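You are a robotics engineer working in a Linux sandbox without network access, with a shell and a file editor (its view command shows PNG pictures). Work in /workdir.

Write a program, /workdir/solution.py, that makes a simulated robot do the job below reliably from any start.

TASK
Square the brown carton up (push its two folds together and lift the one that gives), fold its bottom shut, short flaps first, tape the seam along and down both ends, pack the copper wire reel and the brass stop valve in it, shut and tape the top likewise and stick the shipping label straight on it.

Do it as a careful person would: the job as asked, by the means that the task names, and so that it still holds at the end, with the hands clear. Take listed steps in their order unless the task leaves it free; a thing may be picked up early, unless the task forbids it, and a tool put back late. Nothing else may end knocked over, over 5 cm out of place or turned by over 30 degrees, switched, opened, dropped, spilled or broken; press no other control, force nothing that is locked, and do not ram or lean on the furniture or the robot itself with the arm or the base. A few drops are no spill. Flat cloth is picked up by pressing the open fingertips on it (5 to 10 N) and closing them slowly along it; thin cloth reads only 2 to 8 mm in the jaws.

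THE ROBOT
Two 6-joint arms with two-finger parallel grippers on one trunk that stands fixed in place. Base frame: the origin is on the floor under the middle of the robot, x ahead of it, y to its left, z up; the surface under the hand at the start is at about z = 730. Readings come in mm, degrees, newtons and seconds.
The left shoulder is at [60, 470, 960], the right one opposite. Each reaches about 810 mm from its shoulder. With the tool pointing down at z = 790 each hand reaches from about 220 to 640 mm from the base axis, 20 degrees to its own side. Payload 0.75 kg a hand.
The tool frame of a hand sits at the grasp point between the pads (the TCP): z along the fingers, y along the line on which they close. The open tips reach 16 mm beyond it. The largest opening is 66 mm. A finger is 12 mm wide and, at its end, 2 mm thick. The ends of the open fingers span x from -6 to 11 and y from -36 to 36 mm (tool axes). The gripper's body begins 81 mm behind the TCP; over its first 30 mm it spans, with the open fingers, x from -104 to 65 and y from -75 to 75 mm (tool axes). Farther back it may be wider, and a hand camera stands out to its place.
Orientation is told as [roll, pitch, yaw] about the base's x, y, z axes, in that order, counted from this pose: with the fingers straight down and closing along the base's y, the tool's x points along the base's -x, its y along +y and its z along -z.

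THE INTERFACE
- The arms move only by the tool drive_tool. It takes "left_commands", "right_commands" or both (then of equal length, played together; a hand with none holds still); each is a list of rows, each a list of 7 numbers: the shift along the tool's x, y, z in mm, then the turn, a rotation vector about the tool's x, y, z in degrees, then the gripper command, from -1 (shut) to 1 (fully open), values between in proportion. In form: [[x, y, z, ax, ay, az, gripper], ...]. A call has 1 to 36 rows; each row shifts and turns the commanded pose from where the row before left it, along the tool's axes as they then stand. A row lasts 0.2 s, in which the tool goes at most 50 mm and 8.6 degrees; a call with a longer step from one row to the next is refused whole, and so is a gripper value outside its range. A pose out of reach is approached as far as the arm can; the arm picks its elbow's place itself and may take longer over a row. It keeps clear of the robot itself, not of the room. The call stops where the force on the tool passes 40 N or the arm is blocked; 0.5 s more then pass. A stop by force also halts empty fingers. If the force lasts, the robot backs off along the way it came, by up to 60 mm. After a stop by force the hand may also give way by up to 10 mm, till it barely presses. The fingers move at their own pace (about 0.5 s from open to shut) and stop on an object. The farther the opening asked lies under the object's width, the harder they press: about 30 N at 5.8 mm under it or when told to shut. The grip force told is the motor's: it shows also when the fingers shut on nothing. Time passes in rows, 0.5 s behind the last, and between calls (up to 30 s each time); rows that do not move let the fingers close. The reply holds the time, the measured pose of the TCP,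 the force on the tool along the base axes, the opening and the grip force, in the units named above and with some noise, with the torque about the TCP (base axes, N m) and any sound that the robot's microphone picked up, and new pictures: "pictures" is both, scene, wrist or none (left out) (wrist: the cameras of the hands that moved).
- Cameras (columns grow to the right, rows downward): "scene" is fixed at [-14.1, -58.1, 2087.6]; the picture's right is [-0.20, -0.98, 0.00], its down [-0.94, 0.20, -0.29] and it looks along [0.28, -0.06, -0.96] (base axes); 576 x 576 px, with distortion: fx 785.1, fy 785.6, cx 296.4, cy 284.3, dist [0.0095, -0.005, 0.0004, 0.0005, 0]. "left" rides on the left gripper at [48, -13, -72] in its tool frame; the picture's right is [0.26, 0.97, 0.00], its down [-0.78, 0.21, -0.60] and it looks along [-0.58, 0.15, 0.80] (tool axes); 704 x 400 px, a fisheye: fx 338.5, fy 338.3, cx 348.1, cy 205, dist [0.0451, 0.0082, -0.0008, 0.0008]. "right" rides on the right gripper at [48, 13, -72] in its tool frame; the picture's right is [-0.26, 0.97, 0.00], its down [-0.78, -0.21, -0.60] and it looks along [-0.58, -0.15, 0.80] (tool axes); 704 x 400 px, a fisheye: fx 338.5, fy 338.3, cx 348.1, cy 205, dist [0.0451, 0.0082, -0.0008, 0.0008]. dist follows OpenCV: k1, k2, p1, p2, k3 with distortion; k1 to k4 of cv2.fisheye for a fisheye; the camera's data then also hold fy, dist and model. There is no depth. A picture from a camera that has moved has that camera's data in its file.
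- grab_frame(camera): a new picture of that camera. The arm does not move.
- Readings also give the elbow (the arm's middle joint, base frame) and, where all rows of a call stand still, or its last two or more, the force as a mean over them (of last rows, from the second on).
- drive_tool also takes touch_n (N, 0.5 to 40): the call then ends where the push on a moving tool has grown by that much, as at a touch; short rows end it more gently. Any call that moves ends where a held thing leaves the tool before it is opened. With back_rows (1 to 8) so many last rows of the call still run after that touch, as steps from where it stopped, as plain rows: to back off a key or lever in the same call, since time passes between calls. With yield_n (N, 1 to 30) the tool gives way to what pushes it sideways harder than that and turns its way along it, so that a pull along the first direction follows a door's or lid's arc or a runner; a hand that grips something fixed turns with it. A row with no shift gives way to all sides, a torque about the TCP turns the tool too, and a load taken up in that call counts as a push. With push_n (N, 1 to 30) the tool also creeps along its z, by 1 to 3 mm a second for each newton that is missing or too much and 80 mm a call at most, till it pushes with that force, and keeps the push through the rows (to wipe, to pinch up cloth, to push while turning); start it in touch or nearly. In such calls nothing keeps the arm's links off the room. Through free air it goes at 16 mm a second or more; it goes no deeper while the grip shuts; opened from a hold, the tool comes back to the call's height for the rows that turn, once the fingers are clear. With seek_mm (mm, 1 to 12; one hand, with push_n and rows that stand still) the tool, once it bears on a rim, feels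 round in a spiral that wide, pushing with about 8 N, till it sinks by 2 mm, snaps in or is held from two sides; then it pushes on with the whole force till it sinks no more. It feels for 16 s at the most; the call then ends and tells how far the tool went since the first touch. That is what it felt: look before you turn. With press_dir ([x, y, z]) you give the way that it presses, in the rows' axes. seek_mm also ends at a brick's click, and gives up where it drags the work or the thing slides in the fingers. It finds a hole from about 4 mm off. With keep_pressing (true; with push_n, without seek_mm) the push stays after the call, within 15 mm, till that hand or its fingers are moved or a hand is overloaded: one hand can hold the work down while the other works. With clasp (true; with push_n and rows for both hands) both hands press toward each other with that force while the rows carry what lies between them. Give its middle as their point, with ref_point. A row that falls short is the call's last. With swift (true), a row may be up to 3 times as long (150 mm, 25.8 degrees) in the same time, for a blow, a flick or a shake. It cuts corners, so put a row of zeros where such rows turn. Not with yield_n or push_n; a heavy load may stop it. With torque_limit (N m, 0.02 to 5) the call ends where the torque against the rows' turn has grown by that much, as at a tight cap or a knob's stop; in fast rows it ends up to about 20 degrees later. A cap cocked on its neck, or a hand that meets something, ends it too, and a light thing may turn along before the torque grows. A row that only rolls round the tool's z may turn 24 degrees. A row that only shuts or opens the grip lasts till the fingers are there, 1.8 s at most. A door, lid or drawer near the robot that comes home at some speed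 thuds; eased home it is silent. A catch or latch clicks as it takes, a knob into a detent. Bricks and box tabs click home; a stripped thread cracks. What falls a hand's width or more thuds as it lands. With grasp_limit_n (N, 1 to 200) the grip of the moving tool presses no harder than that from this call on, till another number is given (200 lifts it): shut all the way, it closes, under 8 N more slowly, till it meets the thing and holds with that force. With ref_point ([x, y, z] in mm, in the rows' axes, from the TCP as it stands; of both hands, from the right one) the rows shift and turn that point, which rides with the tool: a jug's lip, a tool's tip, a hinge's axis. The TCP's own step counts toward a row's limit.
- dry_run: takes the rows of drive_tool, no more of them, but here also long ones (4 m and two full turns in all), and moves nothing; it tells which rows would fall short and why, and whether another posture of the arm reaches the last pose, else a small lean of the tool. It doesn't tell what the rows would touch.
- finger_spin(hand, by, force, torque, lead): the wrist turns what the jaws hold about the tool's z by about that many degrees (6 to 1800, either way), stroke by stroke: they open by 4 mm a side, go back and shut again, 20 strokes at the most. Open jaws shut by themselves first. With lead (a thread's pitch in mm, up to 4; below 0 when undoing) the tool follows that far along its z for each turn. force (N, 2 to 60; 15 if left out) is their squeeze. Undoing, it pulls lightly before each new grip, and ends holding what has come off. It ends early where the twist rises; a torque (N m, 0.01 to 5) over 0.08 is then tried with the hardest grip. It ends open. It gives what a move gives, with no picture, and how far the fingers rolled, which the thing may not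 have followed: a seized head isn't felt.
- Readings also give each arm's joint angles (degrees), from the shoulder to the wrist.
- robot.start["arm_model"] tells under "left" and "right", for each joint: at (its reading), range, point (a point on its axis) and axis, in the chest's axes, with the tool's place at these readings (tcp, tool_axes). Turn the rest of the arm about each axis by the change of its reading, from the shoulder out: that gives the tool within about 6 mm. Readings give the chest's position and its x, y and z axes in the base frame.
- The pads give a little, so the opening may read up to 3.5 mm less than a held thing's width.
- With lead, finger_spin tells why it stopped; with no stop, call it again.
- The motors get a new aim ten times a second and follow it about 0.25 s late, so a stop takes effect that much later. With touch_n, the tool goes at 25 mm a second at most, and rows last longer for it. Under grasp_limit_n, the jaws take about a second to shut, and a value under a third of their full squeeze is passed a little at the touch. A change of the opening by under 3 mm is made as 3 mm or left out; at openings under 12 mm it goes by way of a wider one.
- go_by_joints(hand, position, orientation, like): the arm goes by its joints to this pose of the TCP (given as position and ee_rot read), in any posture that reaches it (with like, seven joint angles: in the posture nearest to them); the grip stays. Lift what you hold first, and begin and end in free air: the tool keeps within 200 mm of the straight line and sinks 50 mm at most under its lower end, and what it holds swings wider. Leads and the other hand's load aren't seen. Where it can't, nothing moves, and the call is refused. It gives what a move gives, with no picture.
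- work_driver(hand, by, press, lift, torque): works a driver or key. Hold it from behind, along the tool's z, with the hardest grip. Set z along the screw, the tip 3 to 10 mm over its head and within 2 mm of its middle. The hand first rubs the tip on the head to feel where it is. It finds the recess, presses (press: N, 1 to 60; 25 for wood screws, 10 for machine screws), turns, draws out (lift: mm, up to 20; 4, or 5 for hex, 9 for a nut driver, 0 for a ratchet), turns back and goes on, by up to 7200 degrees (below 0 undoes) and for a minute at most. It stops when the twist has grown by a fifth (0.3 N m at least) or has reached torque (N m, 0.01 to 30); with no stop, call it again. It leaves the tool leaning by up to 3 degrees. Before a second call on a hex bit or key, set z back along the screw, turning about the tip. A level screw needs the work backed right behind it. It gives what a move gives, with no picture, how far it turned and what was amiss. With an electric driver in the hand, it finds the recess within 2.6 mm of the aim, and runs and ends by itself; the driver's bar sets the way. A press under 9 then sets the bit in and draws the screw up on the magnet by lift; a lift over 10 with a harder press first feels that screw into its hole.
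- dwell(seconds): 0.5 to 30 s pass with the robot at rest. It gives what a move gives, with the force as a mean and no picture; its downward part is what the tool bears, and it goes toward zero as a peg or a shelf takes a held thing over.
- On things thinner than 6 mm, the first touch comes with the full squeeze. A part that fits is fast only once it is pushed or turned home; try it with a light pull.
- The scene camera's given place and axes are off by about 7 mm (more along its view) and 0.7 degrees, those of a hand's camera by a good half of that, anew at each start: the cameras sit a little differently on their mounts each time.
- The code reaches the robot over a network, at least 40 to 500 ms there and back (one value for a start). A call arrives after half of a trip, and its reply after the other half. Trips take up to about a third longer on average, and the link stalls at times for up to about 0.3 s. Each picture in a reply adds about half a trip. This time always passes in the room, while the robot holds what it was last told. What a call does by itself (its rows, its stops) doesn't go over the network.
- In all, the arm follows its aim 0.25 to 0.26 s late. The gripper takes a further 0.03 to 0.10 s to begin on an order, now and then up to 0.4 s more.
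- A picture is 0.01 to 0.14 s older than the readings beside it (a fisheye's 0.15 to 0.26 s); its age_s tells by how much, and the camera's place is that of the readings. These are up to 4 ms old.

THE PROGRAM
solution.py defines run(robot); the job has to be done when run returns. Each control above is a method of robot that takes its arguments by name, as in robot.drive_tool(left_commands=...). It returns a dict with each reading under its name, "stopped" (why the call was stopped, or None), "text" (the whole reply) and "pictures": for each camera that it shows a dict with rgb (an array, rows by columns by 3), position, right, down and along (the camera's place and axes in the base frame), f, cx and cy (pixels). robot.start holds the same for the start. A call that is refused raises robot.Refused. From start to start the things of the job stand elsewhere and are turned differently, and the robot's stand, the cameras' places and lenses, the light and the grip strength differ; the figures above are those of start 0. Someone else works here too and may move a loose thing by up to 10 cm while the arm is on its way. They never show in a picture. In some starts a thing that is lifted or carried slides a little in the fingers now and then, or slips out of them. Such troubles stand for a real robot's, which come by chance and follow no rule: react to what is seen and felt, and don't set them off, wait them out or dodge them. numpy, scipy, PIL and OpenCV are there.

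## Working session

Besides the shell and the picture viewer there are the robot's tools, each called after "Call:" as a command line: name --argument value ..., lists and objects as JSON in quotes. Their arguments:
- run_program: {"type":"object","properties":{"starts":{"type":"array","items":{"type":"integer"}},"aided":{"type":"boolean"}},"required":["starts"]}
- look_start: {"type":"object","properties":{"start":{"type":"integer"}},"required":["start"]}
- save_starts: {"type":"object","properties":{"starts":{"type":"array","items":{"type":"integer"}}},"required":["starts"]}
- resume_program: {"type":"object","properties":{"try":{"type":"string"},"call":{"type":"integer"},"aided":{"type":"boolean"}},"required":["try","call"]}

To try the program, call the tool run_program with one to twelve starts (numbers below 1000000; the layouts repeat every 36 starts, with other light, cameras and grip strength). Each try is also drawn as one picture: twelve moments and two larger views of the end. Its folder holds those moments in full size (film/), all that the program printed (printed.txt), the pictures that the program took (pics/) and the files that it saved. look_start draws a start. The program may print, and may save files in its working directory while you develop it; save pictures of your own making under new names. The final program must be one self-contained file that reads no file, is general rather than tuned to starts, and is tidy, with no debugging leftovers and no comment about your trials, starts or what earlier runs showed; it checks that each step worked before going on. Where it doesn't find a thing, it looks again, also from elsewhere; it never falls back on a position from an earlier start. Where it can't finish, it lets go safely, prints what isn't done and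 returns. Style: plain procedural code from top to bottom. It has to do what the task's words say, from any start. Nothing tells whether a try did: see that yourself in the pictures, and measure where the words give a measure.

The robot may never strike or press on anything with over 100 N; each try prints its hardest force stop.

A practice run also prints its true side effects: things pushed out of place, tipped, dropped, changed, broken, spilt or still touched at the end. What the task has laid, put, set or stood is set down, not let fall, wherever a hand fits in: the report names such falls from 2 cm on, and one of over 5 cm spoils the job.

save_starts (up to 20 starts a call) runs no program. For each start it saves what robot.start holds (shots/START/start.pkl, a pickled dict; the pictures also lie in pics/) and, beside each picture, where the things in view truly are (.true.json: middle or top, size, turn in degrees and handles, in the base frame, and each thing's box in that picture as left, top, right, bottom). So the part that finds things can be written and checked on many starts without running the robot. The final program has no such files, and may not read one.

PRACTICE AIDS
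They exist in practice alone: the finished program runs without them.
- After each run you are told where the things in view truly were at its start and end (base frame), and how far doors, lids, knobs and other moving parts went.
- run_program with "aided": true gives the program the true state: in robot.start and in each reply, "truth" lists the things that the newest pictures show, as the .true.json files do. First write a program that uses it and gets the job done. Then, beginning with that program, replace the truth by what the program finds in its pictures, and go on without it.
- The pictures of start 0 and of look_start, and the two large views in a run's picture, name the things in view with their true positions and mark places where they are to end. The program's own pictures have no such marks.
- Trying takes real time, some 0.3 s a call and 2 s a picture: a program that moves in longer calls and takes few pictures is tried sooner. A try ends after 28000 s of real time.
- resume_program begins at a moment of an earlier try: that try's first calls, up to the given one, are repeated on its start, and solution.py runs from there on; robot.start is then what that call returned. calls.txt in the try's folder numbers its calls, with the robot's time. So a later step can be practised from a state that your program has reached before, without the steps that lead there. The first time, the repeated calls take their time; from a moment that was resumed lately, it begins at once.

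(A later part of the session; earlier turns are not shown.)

```bash
cd /workdir && cat src/e_look.py src/c_find.py
```

```text
# ---------------------------------------------------------------- looking

SURVEY = [[29, -12, 131, 108, 23, 11], [24, 30, 73, 25, 72, -91], [49, 9, 107, -51, 64, -85], [25, -17, 131, -52, 46, -83],
          [-11, -8, 107, 32, 74, -26], [-43, 1, 130, 68, 97, -23], [-1, 18, 76, 39, 93, 32], [22, 34, 54, 3, 83, 34],
          [36, 36, 52, 27, 88, 44]]
ASIDE = [0, -10, 95, 0, 85, 0]
LEAST_SCORE = {"flat carton": 0.33, "reel": 0.45, "valve": 0.42, "gun": 0.42, "label": 0.5}
CARTON = {}  # the standing carton: its place, waist, shear, the angles of its upper flaps, whether it is lying or taped


def look_around(swing=0):
    """Pictures of the whole table from all sides; swing turns the first joint, for other views than before."""
    views = []
    for k, q in enumerate(np.add(SURVEY, swing * np.eye(6)[0])):
        if min(gap(*outline(hand, q), obstacles()) for hand in HANDS) > 20:
            travel(q, q)
            views += photograph(*HANDS, *["scene"] * (k in (4, 5)))
    return views


def viewpoint(hand, target, eyes):
    """Joint angles at which a hand's camera looks at the target between the open jaws, from the first eye that it can."""
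    lens, sight = np.array([48, -13 * SIDE[hand], -72]), frame([-0.44, 0.11 * SIDE[hand], 0.91], X)
    turns = [(target + eye, frame(-eye, -Z) @ rot(Z, roll) @ sight.T) for eye in eyes for roll in (0, 30, -30, 60, -60, 180)]
    pose = choose([(eye - axes @ lens, axes) for eye, axes in turns],
                  lambda pose: margins(hand, [pose], 66, obstacles()), "to look from")
    return entry(hand, [pose])


def look_at(target, swing=0, hands=HANDS, height=230):
    """Pictures of a place by the hands, each from the side of its shoulder, and by the scene camera."""
    goals = {}
    for hand in hands:
        home = heading(azimuth(SHOULDER[hand][0] - target) - SIDE[hand] * swing)
        goals[hand] = viewpoint(hand, target, [reach * home + height * Z for reach in (170, 220, 280, 340, 420, 500)])
        set_jaws(hand, 66, 0)
    travel(**goals)
    return photograph(*hands, "scene")


def spot(name, views):
    """Searches the views for a thing, first where it was, and notes where it is."""
    views = [dict(view, free=blot(view["free"].copy(), view, corners(ROOM.get("carton", ())))) for view in views]
    searches = [(THINGS[name], (16, 16), 90 if name == "valve" else 10), (THINGS[name], (110, 110), REGIONS[name][2])] if name in THINGS else []
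    found = []
    for near, span, swing in searches + [REGIONS[name]]:
        found.append(search(views, SHAPES[name], np.array(near, float), span, swing, 9 if name in GOODS else 11))
        if found[-1][1] > LEAST_SCORE[name] + 0.12:
            break
    place, score = max(found, key=lambda pair: pair[1])
    STATE["score"] = score
    if score > LEAST_SCORE[name]:
        note(name, place)
    return score > LEAST_SCORE[name]


def find(name, views):
    """Where a thing is, by these views or else by more."""
    if not spot(name, views) and not any(spot(name, look_around(swing)) for swing in (-8, 8)):
        raise Trouble(f"the {name} is nowhere to be seen")
    return THINGS[name]


def has_moved(name, views):
    """Whether the views fail to show a thing where it was; if they show it elsewhere, that is noted."""
    before = THINGS[name]
    return not spot(name, views) or norm(THINGS[name][:2] - before[:2]) > 6


def plates(waist, shear, flaps, lying=False):
    """The wall, the upper flap and the lower flap of each side, in the carton's own axes."""
    sides = []
    for side, angle in enumerate(flaps):
        hinge, inward = side_of(np.zeros(4), waist, side, shear)
        length, height = (146, 93) if side < 2 else (216, 101)
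        sides.append([solid(hinge - height / 2 * Z, (4, length + 8, height), frame(Z, inward))])
        for start, up, bend in ((hinge, Z, angle), (hinge - height * Z, -Z, 0 if waist == UPSIDE_DOWN else 90)):
            along = cos(bend) * up + sin(bend) * inward
            sides[-1].append(solid(start + 38 * along, (4, length, 76), frame(along, cos(bend) * inward - sin(bend) * up)))
    turn = rot(Y, -90 * lying)
    return [[(turn @ (middle - waist * Z) + (114 if lying else waist) * Z, turn @ axes, half) for middle, axes, half in side]
            for side in sides]


def note_carton(**found):
    CARTON.update(found)
    place = CARTON["place"]
    blocks = sum(plates(CARTON["waist"], CARTON["shear"], CARTON["flaps"], CARTON["lying"]), [])
    ROOM["carton"] = [(own(place, middle), rot(Z, place[3]) @ axes, half) for middle, axes, half in blocks]


def carton_shape(state, only=None):
    """The edges of the carton's plates; of one upper flap only, if a side is named."""
    sides = plates(state["waist"], state["shear"], state["flaps"], state["lying"])
    segments = [middle + (np.array(segment)[:, ::-1] * half) @ axes.T
                for middle, axes, half in (sum(sides, []) if only is None else sides[only][1:2])
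                for face in (1, -1) for segment in rectangle(-1, 1, -1, 1, face)[:4 if only is None else 3]]
    return [lines(1, segments, 12 if only is None else 6)], [(middle, axes, half + 0.3) for middle, axes, half in sum(sides, [])]


def measure_carton(views, sides=()):
    """Fits the carton's place, its shear and the angles of some upper flaps to the views; tells whether it is there."""
    def best(expected, changes, shape_for, blur):
        scores = [agreement(views, shape_for(expected + change), state["place"][None], blur)[0] for change in changes]
        return expected + changes[np.argmax(scores - 0.002 * np.abs(changes))]

    state = dict(CARTON, flaps=CARTON["flaps"].copy())
    state["place"], score = max((search(views, carton_shape(state), state["place"], *extent)
                                 for extent in (((16, 16), 8), ((110, 110), 20, 11))), key=lambda pair: pair[1])
    for coarse, blur in ((True, 2), (False, 0.8)):
        if state["shear"]:
            state["shear"] = best(state["shear"], np.arange(-24, 25, 3) if coarse else np.arange(-4, 5),
                                  lambda shear: carton_shape(dict(state, shear=shear)), blur)
        for side in sides:
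            changes = np.arange(-45, 142, 3) - state["flaps"][side] if coarse else np.arange(-4, 5)
            state["flaps"][side] = best(state["flaps"][side], changes, lambda angle: carton_shape(
                dict(state, flaps=np.where(np.arange(4) == side, angle, state["flaps"])), side), blur)
        state["place"], score = refine(views, carton_shape(state), state["place"], 2 * blur, blur)
    STATE["score"] = score
    if score > 0.22:
        note_carton(**state)
    return score > 0.22


def look_at_carton(*sides):
    for swing in (0, 25, -20):
        views = look_at(own(CARTON["place"], (CARTON["waist"] + 50) * Z), swing)
        if measure_carton(views, sides):
            return views
    raise Trouble("the carton is not as it should be")


def look_inside():
    """The places of the reel and the valve, as far as they stand in the open carton."""
    place, found = CARTON["place"], {}
    set_jaws(RIGHT, 66, 0)
    for x in (0, -40, 30):
        travel(ASIDE, viewpoint(RIGHT, place[:3], grid([x], [-10, -40], [300, 330])))
        views = photograph(RIGHT)
        for name in set(GOODS) - set(found):
            foot, score = search(views, SHAPES[name], place + [0, 0, 6, 0], (85, 50), REGIONS[name][2], 9)
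            STATE["score " + name] = score
            if score > LEAST_SCORE[name]:
                found[name] = foot
                ROOM.pop(name, None)
        if all(name in found or name in ROOM for name in GOODS):
            break
    return found


def look_at_ends():
    """Pictures of both end walls of the carton."""
    views, place = [], CARTON["place"]
    for s in (1, -1):
        eyes = [rot(Z, place[3]) @ [s * x, -y, z] for x, y, z in ((90, 120, 130), (70, 150, 160), (60, 200, 200), (50, 260, 220))]
        travel(right=viewpoint(RIGHT, own(place, [114 * s, 0, CARTON["waist"] + 20]), eyes))
        views += photograph(RIGHT)
    return views


def tape_shown(views, tail):
    """Whether the views show tape, against the card beside it, all along the seam and so far down both ends."""
    top = CARTON["waist"] + 52.5
    seam = [((x, 0, top), Z) for x in range(-104, 105, 13)] + [((114 * s, 0, top - z), s * X) for s in (1, -1) for z in (10, 29, tail)]
    points, normals = (np.array(part, float) for part in zip(*seam))
    spots = own(CARTON["place"], points[:, None] + np.array([-12, 12, -42, 42])[:, None] * Y)
    contrast = np.zeros(len(points))
    for view in views:
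        pixels = project(view, spots)
        facing = (unit(view["pose"][0] - spots[:, 0]) * (normals @ rot(Z, CARTON["place"][3]).T)).sum(1) > 0.25
        warmth = sample(brightness(view), pixels) @ [1, 0, -1]
        seen = facing & sample(view["free"], pixels).all(1)
        contrast = np.maximum(contrast, seen * (warmth[:, :2].min(1) - warmth[:, 2:].mean(1)))
    STATE["contrast"] = contrast
    return contrast.min() > 0.07


# ---------------------------------------------------------------- finding things
# A shape is a list of marks (cue, weight, points, tangents) in the thing's own axes, and the solids that hide them.
# A place is (x, y, z, yaw).

def sample(picture, pixels):
    flat = pixels.reshape(-1, 2).astype(np.float32)
    padded = np.resize(flat, (len(flat) // 1000 + 1, 1000, 2))
    values = cv2.remap(picture, padded, None, cv2.INTER_LINEAR)
    return values.reshape(-1, *picture.shape[2:])[:len(flat)].reshape(pixels.shape[:-1] + picture.shape[2:])


def brightness(view):
    return np.log(cv2.GaussianBlur(view["rgb"].astype(np.float32), (0, 0), 0.7) + 8)


def learn_colours(views):
    """Notes the table's colour in each camera; all colours are judged against it."""
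    points = grid(np.arange(300, 640, 10), np.arange(-560, 300, 10), [TABLE])
    for camera in (*HANDS, "scene"):
        colours = [sample(brightness(view), project(view, points))[sample(view["free"], project(view, points)) > 0]
                   for view in views if view["camera"] == camera]
        STATE[camera + " colour"] = np.median(np.vstack(colours), 0)


def ramp(value, start, end):
    return np.clip((value - start) / (end - start), 0, 1)


def edge_map(view):
    """Thin edges, each as the cosine and sine of twice its direction."""
    gx, gy = (cv2.Sobel(brightness(view), cv2.CV_32F, k, 1 - k, scale=1 / 8) for k in (1, 0))
    twice = np.dstack([(gy * gy - gx * gx).mean(2), -2 * (gx * gy).mean(2)])
    power = norm(twice) + 1e-12
    angle = np.arctan2(twice[..., 1], twice[..., 0]) / 2
    here, across = np.dstack(np.indices(power.shape)[::-1]), np.dstack([-np.sin(angle), np.cos(angle)])
    crest = (power >= sample(power, here + across)) & (power > sample(power, here - across)) & (view["free"] > 0)
    return twice * (crest / (power + 0.012**2))[..., None]


def cue_map(view, cue, blur):
    """How far each pixel shows a cue, blurred over so many pixels."""
    maps = view["maps"]
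    if not maps:
        r, g, b = np.moveaxis(brightness(view) - STATE[view["camera"] + " colour"], -1, 0)
        grey, light = ramp(b - r, 0.2, 0.35), ramp((r + g + b) / 3, 0, 0.2)
        maps.update(red=ramp(r - g, 0.15, 0.35), yellow=ramp(g - b, 0.08, 0.22), grey=grey, white=grey * light,
                    dark=grey * (1 - light), edge=edge_map(view))
    if (cue, blur) not in maps:
        smooth = cv2.GaussianBlur(maps[cue].astype(np.float32), (0, 0), blur)
        maps[cue, blur] = np.tanh(3.5 * blur * smooth) if cue == "edge" else smooth
    return maps[cue, blur]


def hidden(points, eye, solids):
    covered = np.zeros(len(points), bool)
    for middle, axes, half in solids:
        start, way = (points - middle) @ axes, (eye - points) @ axes + 1e-9
        bounds = np.sort([(0.4 - half - start) / way, (half - 0.4 - start) / way], axis=0)
        covered |= np.maximum(bounds[0].max(1), 0) < np.minimum(bounds[1].min(1), 1)
    return covered


def agreement(views, shape, places, blur):
    """How well the views show a shape at each of the places, from 0 to 1; the blur is in mm."""
    marks, solids = shape
    middle = places.mean(0)
    turns = Rotation.from_rotvec(places[:, 3:] * Z, degrees=True).as_matrix().transpose(0, 2, 1)
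    sums = np.zeros((len(marks), 2, len(places)))
    for view in views:
        eye = (view["pose"][0] - middle[:3]) @ rot(Z, middle[3])
        for k, (cue, _, points, tangents) in enumerate(marks):
            seen = ~hidden(points, eye, solids)
            if not seen.any():
                continue
            spots = points[seen] @ turns + places[:, None, :3]
            pixels = project(view, spots)
            scale = view["f"] / norm(eye - points.mean(0))
            value = sample(cue_map(view, cue, 1.5 ** round(np.log(max(blur * scale, 1)) / np.log(1.5))), pixels)
            if tangents is not None:
                u, v = np.moveaxis(unit(project(view, spots + tangents[seen] @ turns) - pixels + 1e-9), -1, 0)
                value = value[..., 0] * (u * u - v * v) + value[..., 1] * 2 * u * v
            weight = sample(view["free"], pixels) * scale / len(points)
            sums[k] += (weight * value).sum(1), weight.sum(1)
    weights = np.array([mark[1] for mark in marks])
    return weights @ (sums[:, 0] / (sums[:, 1] + 0.15)) / weights[weights > 0].sum()


def refine(views, shape, place, step, turn):
    """Climbs from a place to the best one near it, in ever finer steps."""
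    while True:
        for _ in range(4):
            places = place + grid([0, -1, 1], [0, -1, 1], [0], [0, -1, 1]) * [step, step, 0, turn]
            scores = agreement(views, shape, places, step)
            place = places[scores.argmax()]
            if scores.argmax() == 0:
                break
        if step < 0.6:
            return place, scores.max()
        step, turn = step / 2, turn / 2


def search(views, shape, near, span, swing, step=8):
    """The best place for a shape within span (x, y) and swing of a given one, and its score."""
    turn = min(25, np.degrees(1.3 * step / max(norm(mark[2][:, :2]).max() for mark in shape[0])))
    steps = [np.arange(-(reach // k), reach // k + 1) * k for reach, k in zip([*span, swing], (step, step, turn))]
    shifts = grid(steps[0], steps[1], [0], [0])
    places = [near + shifts + [0, 0, 0, yaw] for yaw in steps[2]]
    sparse = [(cue, weight, points[::3], None if tangents is None else tangents[::3])
              for cue, weight, points, tangents in shape[0]], shape[1]
    scores = np.hstack([agreement(views, sparse, batch, step / 2) for batch in places])
    places, found = np.vstack(places), []
    for _ in range(3):
        best = places[scores.argmax()]
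        found.append(refine(views, shape, best, step / 2, turn / 2 * (swing > 0)))
        scores[norm((places - best) * [1, 1, 0, step / turn]) < 2.5 * step] = -1
    return max(found, key=lambda pair: pair[1])


def patch(cue, weight, xs, ys, z):
    return cue, weight, grid(xs, ys, [z]), None


def ring(cue, weight, radius, z, middle=(0, 0)):
    angles = np.arange(0, 360, 15)
    tangents = heading(angles + 90) if cue == "edge" else None
    return cue, weight, radius * heading(angles) + [*middle, z], tangents


def lines(weight, segments, pitch=8):
    counts = [max(1, round(norm(np.subtract(b, a)) / pitch)) for a, b in segments]
    points = [np.linspace(a, b, 2 * n + 1)[1::2] for (a, b), n in zip(segments, counts)]
    return "edge", weight, np.vstack(points), np.repeat([unit(np.subtract(b, a)) for a, b in segments], counts, 0)


def rectangle(x0, x1, y0, y1, z):
    corners = [(x0, y0, z), (x1, y0, z), (x1, y1, z), (x0, y1, z)]
    return list(zip(corners, corners[1:] + corners[:1]))


def flat_carton():
    """The flat carton: x from its left fold at -112 to its right one at 262."""
    cuts, creases = [((-112, -47, 6), (-112, 47, 6)), ((262, -51, 13), (262, 51, 13))], [((40, -47, 13), (40, 47, 13))]
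    for s in (1, -1):
        for (x0, z0), (x1, z1), hinge in (((-108, 8), (38, 13), 47), ((43, 13), (258.5, 13), 51)):
            corners = [(x, s * y, z) for x, y, z in ((x0, hinge, z0), (x0, hinge + 76, z0), (x1, hinge + 76, z1),
                                                     (x1, hinge, z1))]
            cuts += zip(corners, corners[1:])
            creases.append((corners[0], corners[3]))
    return [lines(3, cuts), lines(1, creases)], []


LABEL_MARGIN = np.r_[-35:-31:2, 33:37:2]
VALVE_ENDS = np.r_[-33:-18:4, 21:36:4]
SHAPES = {
    "flat carton": flat_carton(),
    "reel": ([ring("grey", 1, 12, 38), ring("grey", 2, 22, 38), ring("grey", -2, 35, 38), ring("edge", 3, 27, 38),
              ring("red", 1, 5, 17)], []),
    "valve": ([ring("red", 3, 14, 39), ring("red", -2, 24, 39), ring("edge", 2, 16, 39),
               patch("yellow", 3, VALVE_ENDS, [-7, 0, 7], 19), patch("yellow", -2, VALVE_ENDS, [-26, 26], 19)], []),
    "gun": ([ring("red", 2, 30, 53, (36, 8)), ring("yellow", 1, 46, 53, (36, 8)), ring("red", -1, 46, 53, (36, 8)),
             ring("edge", 2, 37.5, 53, (36, 8)), ring("edge", 1, 55, 53, (36, 8)), ring("edge", 1, 12.5, 53, (141, -51)),
             patch("red", 2, np.arange(-145, -30, 10), [-22, -13], 45), lines(1, rectangle(-152, -25, -27, -8, 44))], []),
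    "label": ([patch("white", 2, LABEL_MARGIN, np.arange(-50, 55, 10), 75), lines(3, rectangle(-38, 38, -57, 57, 75)),
               patch("dark", 1, [-48, 48], np.arange(-15, 75, 8), 75), patch("dark", 1, np.arange(-40, 45, 8), [68], 75),
               patch("white", -1, np.arange(-40, 45, 8), [-66, 66], 75)], []),
}
HANGING_LABEL = ([(cue, weight, points @ rot(Y, -36), tangents if tangents is None else tangents @ rot(Y, -36))
                  for cue, weight, points, tangents in (  # x runs from the fingertips along the label, which droops
                      patch("white", 2, np.arange(20, 95, 10), LABEL_MARGIN, 0), lines(3, rectangle(5, 99, -38, 38, 0)[:3]),
                      patch("white", -1, np.arange(20, 95, 10), [-48, 48], 0))], [])
REGIONS = {  # where to search first: the middle, and how far from it in x, y and yaw
    "flat carton": ((430, -100, TABLE, -90), (170, 230), 50), "gun": ((480, -470, TABLE, 0), (180, 270), 50),
    "reel": ((420, 150, TABLE, 0), (220, 320), 0), "valve": ((420, 150, TABLE, 0), (220, 320), 90),
    "label": ((530, 150, TABLE, -90), (180, 240), 60),
}
```

```bash
cd /workdir && cat src/a_base.py
```

```text
"""Erects a carton, tapes its bottom, packs it, tapes its top and labels it.

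Lengths are in mm, angles in degrees, forces in N, places in the base frame. A pose is (position, axes);
a waypoint is a pose, with the force that the tool is to exert there as an optional third member.
"""
import re
from contextlib import suppress

import cv2
import numpy as np
from scipy.sparse import coo_matrix
from scipy.sparse.csgraph import connected_components
from scipy.spatial.transform import Rotation

X, Y, Z = np.eye(3)
LEFT, RIGHT = HANDS = ("left", "right")
SIDE = {LEFT: 1, RIGHT: -1}
OTHER = {LEFT: RIGHT, RIGHT: LEFT}
TABLE = 730.0
STATE = {}  # the robot, its last reply, and what has been found out about the room


class Trouble(Exception):
    """A step has not worked."""


# ---------------------------------------------------------------- geometry

def sin(angle):
    return np.sin(np.radians(angle))


def cos(angle):
    return np.cos(np.radians(angle))


def norm(v):
    return np.linalg.norm(v, axis=-1)


def unit(v):
    return np.asarray(v, float) / norm(v)[..., None]


def heading(angle):
    return np.stack([cos(angle), sin(angle), 0 * cos(angle)], -1)


def azimuth(v):
    return np.degrees(np.arctan2(v[1], v[0]))


def wrap(angle, period=360):
    return (angle + period / 2) % period - period / 2


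def rot(axis, angle):
    x, y, z = unit(axis)
    k = np.array([[0, -z, y], [z, 0, -x], [-y, x, 0]])
    return np.eye(3) + sin(angle) * k + (1 - cos(angle)) * k @ k


def frame(z, x):
    """Axes with this z, and with x as near to the given one as can be."""
    y = unit(np.cross(z, x))
    return np.column_stack([np.cross(y, unit(z)), y, unit(z)])


def moved(pose, shift):
    return (pose[0] + shift, *pose[1:])


def grid(*ranges):
    return np.stack(np.meshgrid(*ranges, indexing="ij"), -1).reshape(-1, len(ranges)).astype(float)


# ---------------------------------------------------------------- the arms

LINKS = np.array([[0, 0, 0], [0, 0, 0], [60, 0, 300], [0, 0, 200], [0, 0, 100], [0, 0, 0]], float)
LOWEST = np.array([-175, -104, 2, -175, -105, -175.0])
HIGHEST = np.array([175, 70, 178, 175, 126, 175.0])
STIFFNESS = np.array([1.2, 4.2, 3.8, 0.7, 1.3, 0.19])  # N m per degree
FARTHEST_LEAD = 50  # a command that lies much farther beyond the tool counts as a blocked arm
DOWN = np.diag([-1.0, 1, -1])
TIP = np.array([2, 0, 16.0])
SHOULDER = {hand: (np.array([60.0, 470 * SIDE[hand], 960]), np.eye(3)) for hand in HANDS}  # as the readings have it
ARM = {hand: {} for hand in HANDS}
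EMPTY = dict(held=None, carried=[], load=(0, TIP), point=TIP)  # what a hand holds, its outline, its weight, where it pushes


def chain(hand, q, shoulder=None):
    """The joints' points and axes, and the tool's pose, at the joint angles q."""
    (p, axes), points, directions = shoulder or ARM[hand]["shoulder"], [], []
    roll = -SIDE[hand] * Z
    for link, axis, angle in zip(LINKS, (roll, Y, Y, roll, Y, roll), q):
        p = p + axes @ link
        points.append(p)
        directions.append(axes @ axis)
        axes = axes @ rot(axis, angle)
    return np.array(points), np.array(directions), p + 200 * axes[:, 2], axes


def forward(hand, q, shoulder=None):
    return chain(hand, q, shoulder)[2:]


def inverse(hand, pose, near=None, shoulder=None):
    """Joint angles for a pose, in the posture nearest to near; None if it is too far."""
    p, axes = shoulder or ARM[hand]["shoulder"]
    w = (pose[0] - 200 * pose[1][:, 2] - p) @ axes
    d, upper, fore, crank = norm(w), np.hypot(60, 300), 300, np.arctan2(60, 300)
    if not 60 < d < upper + fore - 0.5:
        return None
    q2 = np.arctan2(np.hypot(w[0], w[1]), w[2]) - np.arccos((upper**2 + d**2 - fore**2) / (2 * upper * d)) - crank
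    q3 = np.pi - np.arccos((upper**2 + fore**2 - d**2) / (2 * upper * fore)) + crank
    m = (axes @ rot(Z, azimuth(w)) @ rot(Y, np.degrees(q2 + q3))).T @ pose[1]
    s = -SIDE[hand]
    q = np.degrees([s * np.arctan2(w[1], w[0]), q2, q3, s * np.arctan2(m[1, 2], m[0, 2]),
                    np.arccos(np.clip(m[2, 2], -1, 1)), s * np.arctan2(m[2, 1], -m[2, 0])])
    return q if near is None or np.abs(q - near).sum() <= np.abs(flipped(q) - near).sum() else flipped(q)


def flipped(q):
    """The other posture of the wrist for the same pose."""
    return np.r_[q[:3], wrap(q[3] + 180), -q[4], wrap(q[5] + 180)]


def within(q, margin=0):
    return q is not None and (q > LOWEST + margin).all() and (q < HIGHEST - margin).all()


def lever(hand, q, point):
    """The matrix that turns a force at a point of the tool into joint torques."""
    points, axes, p, tool = chain(hand, q)
    return np.cross(axes, p + tool @ point - points) / 1000


def moments(hand, q):
    """The moments of the arm's own weight about its joints, in N m."""
    points, axes, _, tool = chain(hand, q)
    index = np.arange(6)[:, None]
    arms = (points[4] + tool @ [-15, 0, 80] - points
            + 0.7 * (points[4] - points) * (index < 3) + 0.8 * (points[2] - points) * (index < 2))
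    return (np.cross(arms, -0.0118 * Z) * axes).sum(1)


def strain(hand, q, load):
    """The share of its strength that the shoulder needs to raise the arm with a load."""
    return (moments(hand, q)[1] - load[0] * lever(hand, q, load[1])[1, 2]) / 15.7


def droop(hand, q):
    """How far the joints sag under the arm's weight and its load, and their dead band."""
    moment, (weight, middle) = moments(hand, q), ARM[hand]["load"]
    sag = moment * [0, 0.1034, 0.068, 0.466, 0.339, 0] - weight * lever(hand, q, middle) @ Z / STIFFNESS
    return sag, np.array([0.14, 0.27 + 0.0483 * abs(moment[1]), 0.43, 0.22, 0.18, 0.2])


def read_joints(hand):
    """The joint angles as read, refined by the finer reading of the tool's pose."""
    reply = STATE["reply"]
    q = np.array(reply[hand + "_joint angles"])[[0, 1, 3, 4, 5, 6]]
    axes = Rotation.from_euler("xyz", reply[hand + "_ee_rot"], degrees=True).as_matrix() @ DOWN
    fine = inverse(hand, (np.array(reply[hand + "_position"]), axes), q, SHOULDER[hand])
    return fine if fine is not None and np.abs(fine - q).max() < 0.5 else q


def joints(hand):
    return read_joints(hand) + ARM[hand]["offset"]


def actual(hand, point=TIP):
    """Where a point of the tool has got to."""
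    p, axes = forward(hand, joints(hand))
    return p + axes @ point


def aimed(hand):
    return forward(hand, ARM[hand]["aim"])


def opening(hand):
    return STATE["reply"][hand + "_gripper_width"]


def call(control, **arguments):
    reply = getattr(STATE["robot"], control)(**arguments)
    STATE["reply"] = {**STATE["reply"], **reply}
    STATE["sounds"] += str(reply.get("heard") or "")
    return reply


def by_joints(hand, q):
    """Sends an arm to the joint angles q by its joints; tells whether it went."""
    arm = ARM[hand]
    read = q - arm["offset"] - droop(hand, q)[0]
    p, axes = forward(hand, read, SHOULDER[hand])
    try:
        call("go_by_joints", hand=hand, position=p.tolist(), like=np.insert(read, 2, 0).tolist(),
             orientation=Rotation.from_matrix(axes @ DOWN).as_euler("xyz", degrees=True).tolist())
    except STATE["robot"].Refused:
        return False
    arm.update(aim=q, lead=np.zeros(6), push=np.zeros(3), command=(p, axes))
    return True


def anchor(hand):
    """Makes the commanded pose known, as that which keeps the arm where it is."""
    if not by_joints(hand, joints(hand)):
        ARM[hand].update(aim=joints(hand), lead=np.zeros(6), push=np.zeros(3),
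                         command=forward(hand, read_joints(hand), SHOULDER[hand]))


def next_row(hand, q, push, lead):
    """The row that brings the soft arm to the joint angles q, pushing with the given force."""
    arm = ARM[hand]
    sag, band = droop(hand, q)
    if lead:
        arm["lead"] = np.clip(arm["lead"] + 2 * (q - arm["aim"]), -band, band)
    beyond = lever(hand, q, arm["point"]) @ push / STIFFNESS
    beyond *= FARTHEST_LEAD / max(1000 * norm(np.radians(beyond) @ lever(hand, q, np.zeros(3))), FARTHEST_LEAD)
    goal = forward(hand, q + arm["lead"] - arm["offset"] - sag + beyond, SHOULDER[hand])
    p, axes = arm["command"]
    shift = axes.T @ (goal[0] - p)
    turn = Rotation.from_matrix(axes.T @ goal[1]).as_rotvec(degrees=True)
    shift, turn = shift * 49.5 / max(norm(shift), 49.5), turn * 8.5 / max(norm(turn), 8.5)
    arm.update(aim=q, push=push, command=(p + axes @ shift, axes @ Rotation.from_rotvec(turn, True).as_matrix()))
    return [*shift.tolist(), *turn.tolist(), float(np.clip(arm["jaws"] / 33 - 1, -1, 1))]


def paced(tracks):
    """The tracks with rows put in where a shoulder rises with little strength to spare."""
    angles = {hand: np.array([ARM[hand]["aim"]] + [q for q, _ in track]) for hand, track in tracks.items()}
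    splits = np.max([-np.diff(way[:, 1]) / np.interp([strain(hand, q, ARM[hand]["load"]) for q in way[:-1]], [0.86, 0.98], [7, 1.2])
                     for hand, way in angles.items()], 0)
    return {hand: [(q, push) for before, (after, push), n in zip(angles[hand], track, splits)
                   for q in np.linspace(before, after, max(int(n), 0) + 2)[1:]] for hand, track in tracks.items()}


def play(tracks, lead=True):
    """Plays a list of (joint angles, push) for each hand, a row for each."""
    tracks = paced(tracks)
    while any(tracks.values()):
        rows = {hand + "_commands": [next_row(hand, q, push, lead) for q, push in track[:36]]
                for hand, track in tracks.items()}
        reply, played = call("drive_tool", **rows), 36
        cause = reply["stopped"] or "out of reach" * ("out of reach" in reply["text"])
        if cause:
            for hand in HANDS:
                anchor(hand)
            if "left the tool" not in cause or any(ARM[hand]["held"] in ("gun", "reel", "valve") for hand in tracks):
                raise Trouble(f"a move was cut short ({cause})")
            played = int(re.search(r"\d+", cause)[0])
        tracks = {hand: track[played:] for hand, track in tracks.items()}


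def count_rows(a, b, step, turn):
    angle = np.degrees(np.arccos(np.clip((np.trace(a[1].T @ b[1]) - 1) / 2, -1, 1)))
    return int(np.ceil(max(norm(b[0] - a[0]) / step, angle / turn, 1)))


def go(left=None, right=None, step=25, turn=5, still=0, lead=True):
    """Moves the hands together in straight lines through their waypoints; step and turn are a row's."""
    ways = {hand: [way] if isinstance(way, tuple) else way for hand, way in zip(HANDS, (left, right)) if way}
    last = {hand: (*aimed(hand), ARM[hand]["push"]) for hand in ways}
    tracks = {hand: [(ARM[hand]["aim"], ARM[hand]["push"])] for hand in ways}
    for waypoints in zip(*ways.values()):
        goal = {hand: (*waypoint, np.zeros(3))[:3] for hand, waypoint in zip(ways, waypoints)}
        rows = max(max(count_rows(last[hand], goal[hand], step, turn),
                       int(np.ceil(norm(goal[hand][2] - last[hand][2]) / 3))) for hand in ways)
        for hand, track in tracks.items():
            a, b = last[hand], goal[hand]
            twist = Rotation.from_matrix(a[1].T @ b[1]).as_rotvec()
            for k in np.arange(1, rows + 1) / rows:
                pose = a[0] + k * (b[0] - a[0]), a[1] @ Rotation.from_rotvec(k * twist).as_matrix()
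                q = inverse(hand, pose, track[-1][0])
                if not within(q) or np.abs(q - track[-1][0]).max() > 60:
                    raise Trouble(f"the {hand} hand cannot reach {pose[0].round()}")
                track.append((q, a[2] + k * (b[2] - a[2])))
        last = goal
    play({hand: track[1:] + track[-1:] * still for hand, track in tracks.items()}, lead)


def set_jaws(hand, width, rows=3):
    """Opens or shuts the jaws with the arm at rest; with no rows, they move during the next move."""
    ARM[hand]["jaws"] = width
    if rows:
        play({hand: [(ARM[hand]["aim"], ARM[hand]["push"])] * rows})


def stick(tip, toward, slope, roll=0):
    """The pose with the fingertips at tip, pointing toward an azimuth and down by slope."""
    axes = frame(cos(slope) * heading(toward) - sin(slope) * Z, -sin(slope) * heading(toward) - cos(slope) * Z)
    axes = axes @ rot(Z, roll)
    return tip - axes @ TIP, axes


# ---------------------------------------------------------------- keeping clear

def solid(middle, size, axes=np.eye(3)):
    return np.array(middle, float), axes, np.array(size, float) / 2


def shell(x0, x1, y0, y1, z0, z1, pitch=22):
    """Points on the surface of a block."""
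    points = grid(*[np.linspace(a, b, int(np.ceil((b - a) / pitch)) + 1) for a, b in ((x0, x1), (y0, y1), (z0, z1))])
    return points[((points == [x0, y0, z0]) | (points == [x1, y1, z1])).any(1)]


FINGER = np.array([[x, y, z] for z in range(16, -53, -17)
                   for x in np.linspace(-3 - 0.37 * (16 - z), 8 + 0.32 * (16 - z), 3)
                   for y in (0, 2 + 0.37 * (16 - z))])
PALM = {hand: [shell(-25, 25, -76, 76, -99, -73), shell(-113, -60, -27, 27, -138, -93),
               shell(44, 65, -13 * SIDE[hand] - 14, -13 * SIDE[hand] + 14, -94, -72),
               shell(-60, -25, -20, 20, -133, -85), shell(-34, 34, -34, 34, -160, -100, 34)] for hand in HANDS}
ROOM = {"table": [solid((600, 0, TABLE - 100), (900, 3000, 200))], "beam": [solid((0, 0, 770), (350, 1400, 112))],
        "arm bases": [solid(p - 110 * Z, (110, 110, 100)) for p, _ in SHOULDER.values()],
        "leaflets": [solid((662, 0, TABLE - 29), (120, 3000, 900), rot(Y, 29))]}


def obstacles(*without):
    return [block for name, blocks in ROOM.items() if name not in without for block in blocks]


def fingers(width):
    finger = FINGER + width / 2 * Y
    return [finger, finger * [1, -1, 1]]


def outline(hand, q, width=None, carried=None):
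    """Points all over the arm, the hand and what it carries, and a radius for each."""
    points, _, p, axes = chain(hand, q)
    parts = PALM[hand] + (fingers(ARM[hand]["jaws"]) + ARM[hand]["carried"] if width is None else fingers(width) + carried)
    tool = np.vstack(parts) @ axes.T + p
    links = np.vstack([np.linspace(points[1], points[2], 7)[1:], np.linspace(points[2], points[4], 9),
                       p - 170 * axes[:, 2]])
    return np.vstack([tool, links]), np.r_[np.zeros(len(tool)), np.full(len(links), 40.0)]


def distance(points, block):
    beyond = np.abs((points - block[0]) @ block[1]) - block[2]
    return norm(np.maximum(beyond, 0)) + np.minimum(beyond.max(-1), 0)


def gap(points, radii, solids):
    return min((distance(points, block) - radii).min() for block in solids)


def arm_solids(hand, q):
    points, _, p, axes = chain(hand, q)
    parts = [((0, 0, -28), (56, 90, 90)), ((20, 0, -86), (90, 152, 28)), ((-45, 0, -115), (140, 60, 55)),
             ((0, 0, -165), (76, 76, 130))]
    parts += [((part.max(0) + part.min(0)) / 2, np.ptp(part, axis=0)) for part in ARM[hand]["carried"]]
    links = [solid((a + b) / 2, (70, 70, norm(b - a) + 60), frame(b - a, np.cross(b - a, Z) + 1e-6))
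             for a, b in (points[[1, 2]], points[[2, 4]])]
    return [solid(p + axes @ middle, size, axes) for middle, size in parts] + links


def joint_rows(hand, a, b):
    rows = 1
    while True:
        angles = np.linspace(a, b, rows + 1)
        poses = [forward(hand, q) for q in angles]
        if all(count_rows(u, v, 42, 7.5) == 1 for u, v in zip(poses, poses[1:])):
            return list(angles[1:])
        rows += 1 + rows // 8


def route(hand, a, b, solids):
    """Joint angles, row by row, that lead from a to b around the solids."""
    ends = [(points, gap(points, radii, solids)) for points, radii in (outline(hand, a), outline(hand, b))]

    def free(u, v):
        for q in np.linspace(u, v, int(np.abs(v - u).max() / 3) + 2):
            points, radii = outline(hand, q)
            if gap(points, radii, solids) < min(30, *[g - 3 + 0.15 * norm(points - end).max() for end, g in ends]):
                return False
        return True

    def around(q):
        p, axes = forward(hand, q)
        home = unit((SHOULDER[hand][0] - p) * [1, 1, 0])
        near = [inverse(hand, (p + k * way, axes), q)
                for k in (50, 100, 160, 230) for way in (Z, -axes[:, 2], unit(Z + home), home)]
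        return [q] + [c for c in near if within(c) and np.abs(c - q).max() < 70 and free(q, c)][:8]

    def length(way):
        return np.abs(np.diff(way, axis=0) * [2, 2, 2, 1, 1, 0.5]).max(1).sum()

    ways = [[a, b]]
    if not free(a, b):
        starts, goals, mean = around(a), around(b), (a + b) / 2
        high = [np.r_[mean[0] - back, lift, mean[3:]] for back in (0, 25, 50) for lift in ((-10, 80), (-35, 100))]
        ways = sorted(([a, u, v, b] for u in starts for v in goals), key=length)
        ways += sorted(([a, u, m, v, b] for u in starts[:5] for v in goals[:5] for m in high), key=length)
    for way in ways:
        if all(free(u, v) for u, v in zip(way[1:-2], way[2:-1])):
            return [q for u, v in zip(way, way[1:]) if norm(u - v) > 1e-6 for q in joint_rows(hand, u, v)] or [b]
    raise Trouble(f"there is no free way for the {hand} hand")


def sweep(ways):
    """Plays ways of joint angles. Where a wrist is nearly straight, rows would lose the posture: joints take over."""
    bent = np.all([np.abs(way)[:, 4] > 9 for way in ways.values()], 0)
    for part in np.split(np.arange(len(bent)), np.flatnonzero(np.diff(bent)) + 1):
        if bent[part[0]]:
            play({hand: [(way[k], np.zeros(3)) for k in [*part, part[-1]]] for hand, way in ways.items()})
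        elif not all(by_joints(hand, way[min(part[-1] + 1, len(way) - 1)]) for hand, way in ways.items()):
            raise Trouble("a wrist cannot turn over")


def travel(left=None, right=None):
    """Brings the hands through free air to poses or joint angles, together where their ways lie apart."""
    goals = {hand: inverse(hand, goal) if isinstance(goal, tuple) else np.array(goal, float)
             for hand, goal in zip(HANDS, (left, right)) if goal is not None}
    for hand, q in goals.items():
        if not within(q):
            raise Trouble(f"a place is out of the {hand} hand's reach")
    room = obstacles()
    if len(goals) == 2:
        ways = {hand: route(hand, ARM[hand]["aim"], goals[hand], room) for hand in HANDS}
        rows = max(map(len, ways.values()))
        ways = {hand: way + way[-1:] * (rows - len(way)) for hand, way in ways.items()}
        apart = [gap(*outline(LEFT, a), arm_solids(RIGHT, b)) for a, b in zip(ways[LEFT], ways[RIGHT])]
        if min(apart) > min(40, apart[0] - 3, apart[-1] - 3):
            return sweep(ways)
    for hand in sorted(goals, key=lambda h: -gap(*outline(h, goals[h]), arm_solids(OTHER[h], ARM[OTHER[h]]["aim"]))):
        sweep({hand: route(hand, ARM[hand]["aim"], goals[hand], room + arm_solids(OTHER[hand], ARM[OTHER[hand]]["aim"]))})


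def wake(robot):
    STATE.update(robot=robot, reply=robot.start, sounds="", errors=np.zeros(42))
    for hand in HANDS:
        ARM[hand].update(offset=np.zeros(6), shoulder=SHOULDER[hand], jaws=66, **EMPTY)
        anchor(hand)
```

```bash
cd /workdir && export OMP_NUM_THREADS=1 OPENBLAS_NUM_THREADS=1; cat t27.py; echo; cat src/dev.py; echo; cat mk.py; ls runs/094_start7 runs/094_start7/* | head -60
```

```text
exec(open('/workdir/off.py').read())
run=glob.glob(f'/workdir/runs/{sys.argv[1]}*')[0];D=pickle.load(open(run+'/log.pkl','rb'));name=sys.argv[2]
first=min(pickle.load(open(f,'rb'))['moves'] for f in glob.glob(run+'/cp_*.pkl'));first=first if first>2 else 0
for i,r in enumerate(D['log']):
    if not int(sys.argv[3])<=i+first<=int(sys.argv[4]): continue
    t=[t for t in r.get('truth') or [] if name in t['name']]
    print(i+first,r['control'],r.get('time_s'),*[f"{h[0]}{np.array(r[h+'_position']).round()} F{np.array(r[h+'_force']).round()} w{r[h+'_gripper_width']}" for h in sys.argv[5:] if h+'_position' in r],t and (t[0]['centre'],t[0]['yaw'],t[0]['tilt']),r.get('heard') or '',r.get('stopped') or '')



# ================================================================ DEV
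import sys, builtins, pickle, glob, os, time, traceback, base64, zlib
np.set_printoptions(precision=0, suppress=True, linewidth=200)
DEV = {'log': [], 'truth': {}, 'moves': 0, 'marks': [], 'cases': [], 'stop': None, 'resume': None}
def say(*a): print(*a, file=open('say.txt', 'a'))
_call = call
def _note(r, control):
    for t in r.get('truth') or []:
        o = DEV['truth'].get(t['name']); held = [ARM[h].get('held') for h in HANDS]
        if o and t['name'] in NAMES.values() and not any(NAMES.get(n) == t['name'] for n in held) and o.get('call') == DEV['moves'] - 1 and norm(np.subtract(t['centre'], o['centre'])) > 8:
            near = min(norm(np.array(STATE['reply'][h + '_position']) - t['centre']) for h in HANDS)
            if t['name'] != 'brown carton' or min(ARM[h]['jaws'] for h in HANDS) > 60: say(f"!! moved #{DEV['moves']} {t['name']} {o['centre']} {o['yaw']} -> {t['centre']} {t['yaw']} tilt {t['tilt']} hand {near:.0f}")
    for t in r.get('truth') or []: DEV['truth'][t['name'].replace('brown carton ', '')] = dict(t, call=DEV['moves'], t=r.get('time_s', STATE.get('reply', r).get('time_s')))
    DEV['log'].append(dict({k: v for k, v in r.items() if k not in ('pictures', 'arm_model')}, control=control, arm={h: dict(ARM[h]) for h in HANDS}, errors=STATE.get('errors'),
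                           carton=pickle.loads(pickle.dumps(CARTON)), pics={k: {a: b for a, b in v.items() if a != 'rgb'} for k, v in (r.get('pictures') or {}).items()}))
def call(control, **arguments):
    r = _call(control, **arguments)
    DEV['moves'] += 1
    _note(r, control)
    if r.get('stopped') or (r.get('heard') or '').replace('rip', '').strip(', ') or 'out of reach' in r.get('text', ''): say(f"   #{DEV['moves']} t{r['time_s']}", (r.get('stopped') or '')[:120], r.get('heard') or '', *[l for l in r['text'].split('\n') if 'out of reach' in l])
    return r
def twist(): return np.array(STATE['reply']['right_ft_torque']) @ forward(RIGHT, joints(RIGHT))[1][:, 2]
def T(n): return DEV['truth'][n]
def dump():
    pickle.dump({k: DEV[k] for k in ('log', 'marks', 'cases', 'truth')}, open('log.pkl', 'wb'))
def checkpoint(tag):
    s = {k: v for k, v in STATE.items() if k not in ('robot', 'reply')}
    pickle.dump(dict(STATE=s, ARM=ARM, ROOM=ROOM, THINGS=THINGS, CARTON=CARTON, truth=DEV['truth'], moves=DEV['moves'], tag=tag), open(f'cp_{tag}.pkl', 'wb'))
    say(f"== {tag} call {DEV['moves']} t{STATE['reply']['time_s']}")
def restore(robot, blob):
    d = pickle.loads(zlib.decompress(base64.b64decode(blob)))
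    STATE.update(d['STATE'], robot=robot, reply=robot.start)
    for k, v in (('ARM', ARM), ('ROOM', ROOM), ('THINGS', THINGS), ('CARTON', CARTON)): v.clear(); v.update(d[k])
    DEV.update(truth=d['truth'], moves=d['moves'])
    if CARTON: CARTON.setdefault('taped', False)
    return d['tag']
NAMES = {'flat carton': 'brown carton', 'gun': 'red tape gun', 'reel': 'copper wire reel', 'valve': 'brass stop valve', 'label': 'shipping label'}
def true_carton(tr=None, state=None):
    tr = tr or DEV['truth']; state = state or CARTON
    f, b = np.array(tr['brown carton']['centre']), np.array(tr['back wall']['centre']); O = (f + b) / 2
    end = 'bottom' if state['waist'] == UPSIDE_DOWN else 'top'
    if state['lying']: return dict(place=np.r_[O[:2], TABLE, wrap(azimuth(f - b) - 90, 180)], shear=0, flaps=np.full(4, 90.), z=O[2])
    yaw = wrap(tr['brown carton']['yaw'], 180); flaps = np.zeros(4)
    for n in ('left', 'right', 'front', 'back'):
        t = tr.get(f'{n} {end} flap')
        if t is None: continue
        d = (t['pivot'] - O) @ rot(Z, yaw); flaps[int(d[0] < 0) if n in ('left', 'right') else 2 + int(d[1] < 0)] = t['now']
    return dict(place=np.r_[O[:2], TABLE, yaw], shear=wrap(azimuth(f - b) - yaw - 90, 180), flaps=flaps, z=O[2])
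def brief(c): return f"{c['place'][[0, 1]].round(1).tolist()} yaw {c['place'][3]:.1f} sh {c['shear']:.0f} fl {np.array(c['flaps'])}" + (f" z{c['z'] - TABLE:.0f}" if 'z' in c else '')
_measure = globals().get('measure_carton')
def measure_carton(views, sides=()):
    ok = _measure(views, sides); o = f"   seen {ok} {brief(CARTON)} sc {STATE.get('score', 0):.2f}"
    if DEV['truth']:
        t = true_carton(); o += f" err {(CARTON['place'] - t['place'])[[0, 1, 3]].round(1).tolist()} true sh {t['shear']:.0f} {t['flaps']} z{t['z'] - TABLE:.0f}"
    say(o); return ok
_spot = spot
def spot(name, views):
    ok = _spot(name, views); t = DEV['truth'].get(NAMES[name])
    say(f"   spot {name} {ok and THINGS[name][[0, 1, 3]]}", f"err {np.r_[THINGS[name][:2] - t['centre'][:2], wrap(THINGS[name][3] - t['yaw'], 180)].round(1).tolist()}" if ok and t else '', f"sc {STATE.get('score', 0):.2f}")
    return ok
_search = search
def search(*a, **k):
    r = _search(*a, **k); STATE['score'] = r[1]; return r
_roomiest = roomiest
def roomiest(*a):
    r = _roomiest(*a); STATE['margin'] = r[1]; return r
def traced(name, after=lambda r, *a: ''):
    f = globals()[name]
    def g(*a, **k):
        r = f(*a, **k); say(f"   {name} #{DEV['moves']}", after(r, *a)); return r
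    globals()[name] = g
traced('work_place', lambda r, *a: f"{r[[0, 1, 3]]} m{STATE['margin']:.0f}")
traced('squaring_place', lambda r, *a: f"{r[[0, 1, 3]]} m{STATE['margin']:.0f}")
traced('standing_place', lambda r, *a: f"{r[[0, 1, 3]]} m{STATE['margin']:.0f}")
traced('packing_place', lambda r, *a: f"{r[[0, 1, 3]]} m{STATE['margin']:.0f}")
traced('relay_place', lambda r, *a: f"{r if r is None else r[[0, 1, 3]]} m{STATE['margin']:.0f}")
traced('tape_shown', lambda r, *a: (100 * STATE['contrast']))
traced('stick_label', lambda r, *a: f"{STATE['label'][0].round(1).tolist()} sc {STATE['label'][1]:.2f} true {T('shipping label')['centre']} {T('shipping label')['yaw']}" if DEV['truth'] else STATE['label'])
STEPS[-1] = (STEPS[-1][0], stick_label)
traced('peel_label', lambda r, *a: f"{np.round(STATE[chr(108) + 'abel' + chr(39) + 's hold'], 1).tolist()} sc {STATE['score']:.2f}")
STEPS[-2] = (STEPS[-2][0], peel_label)
traced('span', lambda r: f"{r:.1f}")
traced('feel_table', lambda r, *a: STATE['errors'][[8, 26]].round(1).tolist())
for _n in ('slide', 'take_gun', 'lay_strip', 'put_gun_back', 'pick', 'set_down', 'carry'): traced(_n, lambda r, *a: f"w {opening(LEFT)} {opening(RIGHT)}")
traced('look_inside', lambda r, *a: f"{ {k: ((v - CARTON['place'])[:3] @ rot(Z, CARTON['place'][3]))[:2].round().tolist() + [round(v[3])] for k, v in r.items()} } {[round(STATE.get('score ' + n, 0), 2) for n in ('reel', 'valve')]} true {[(T(NAMES[n])['centre'], T(NAMES[n])['tilt']) for n in ('reel', 'valve')] if DEV['truth'] else ''}")
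_let_go = let_go
traced('press_on_wall', lambda r, *a: f"T{twist():.2f} w{opening(RIGHT)} {STATE['sounds']}")
def print(*a, **k):
    if k: return builtins.print(*a, **k)
    e = sys.exc_info()[1]
    if e is None: return
    say('!!', str(e)[:110], [(f.name, f.lineno) for f in traceback.extract_tb(e.__traceback__) if f.name not in ('g', 'play', 'call')][1:])
    DEV['troubles'] = DEV.get('troubles', 0) + 1
    checkpoint(f"t{DEV['troubles']}"); dump()
    if DEV['troubles'] > DEV.get('most', 3): raise KeyboardInterrupt
def run(robot):
    _note(robot.start, 'start')
    first = restore(robot, DEV['resume']) if DEV['resume'] else (wake(robot), 0)[1]
    try:
        if 'exp' in globals(): exp(first); raise KeyboardInterrupt
        if isinstance(first, str): first = STATE['step']; _let_go(); take_stock()
        for k, (words, step) in enumerate(STEPS):
            if k < first: continue
            STATE['step'] = k; checkpoint(k)
            if k == DEV['stop']: break
            if not accomplish(step): say('FAIL', words); break
        else: travel(ASIDE, ASIDE); checkpoint(len(STEPS))
    except BaseException as e: say('ERR', repr(e), [(f.name, f.lineno) for f in traceback.extract_tb(e.__traceback__)][1:]); checkpoint('err')
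    finally: dump()

"""mk.py [RUN TAG] [key=value ...] [extra.py ...] -> solution.py (dev build)"""
import sys,glob,base64,zlib,pickle
a=sys.argv[1:];s=''.join(open(f).read() for f in sorted(glob.glob('/workdir/src/[a-z]_*.py')))+open('/workdir/src/dev.py').read()
if a and a[0][:3].isdigit():
    run=glob.glob(f'/workdir/runs/{a[0]}*')[0];b=open(f'{run}/cp_{a[1]}.pkl','rb').read();a=a[2:]
    s+=f"DEV['resume'] = {base64.b64encode(zlib.compress(b))!r}\n";print('resume',run[9:],'call',pickle.loads(b)['moves'])
for x in a: s+=f"DEV[{x.split('=')[0]!r}] = {x.split('=')[1]}\n" if '=' in x else open(x).read()
compile(s,'solution.py','exec');open('/workdir/solution.py','w').write(s)
runs/094_start7/calls.txt
runs/094_start7/cp_0.pkl
runs/094_start7/cp_1.pkl
runs/094_start7/cp_2.pkl
runs/094_start7/cp_3.pkl
runs/094_start7/cp_4.pkl
runs/094_start7/cp_5.pkl
runs/094_start7/cp_6.pkl
runs/094_start7/cp_err.pkl
runs/094_start7/cp_t1.pkl
runs/094_start7/cp_t2.pkl
runs/094_start7/cp_t3.pkl
runs/094_start7/film.png
runs/094_start7/log.pkl
runs/094_start7/printed.txt
runs/094_start7/say.txt
runs/094_start7/solution.py

runs/094_start7:
calls.txt
cp_0.pkl
cp_1.pkl
cp_2.pkl
cp_3.pkl
cp_4.pkl
cp_5.pkl
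cp_6.pkl
cp_err.pkl
cp_t1.pkl
cp_t2.pkl
cp_t3.pkl
film
film.png
log.pkl
pics
printed.txt
say.txt
solution.py

runs/094_start7/film:
00_0s.png
01_64s.png
02_148s.png
03_232s.png
04_327s.png
05_491s.png
06_714s.png
07_809s.png
08_883s.png
09_990s.png
10_1102s.png
11_1161s.png

runs/094_start7/pics:
000_left.json
000_left.png
000_right.json
000_right.png
000_scene.json
000_scene.png
```

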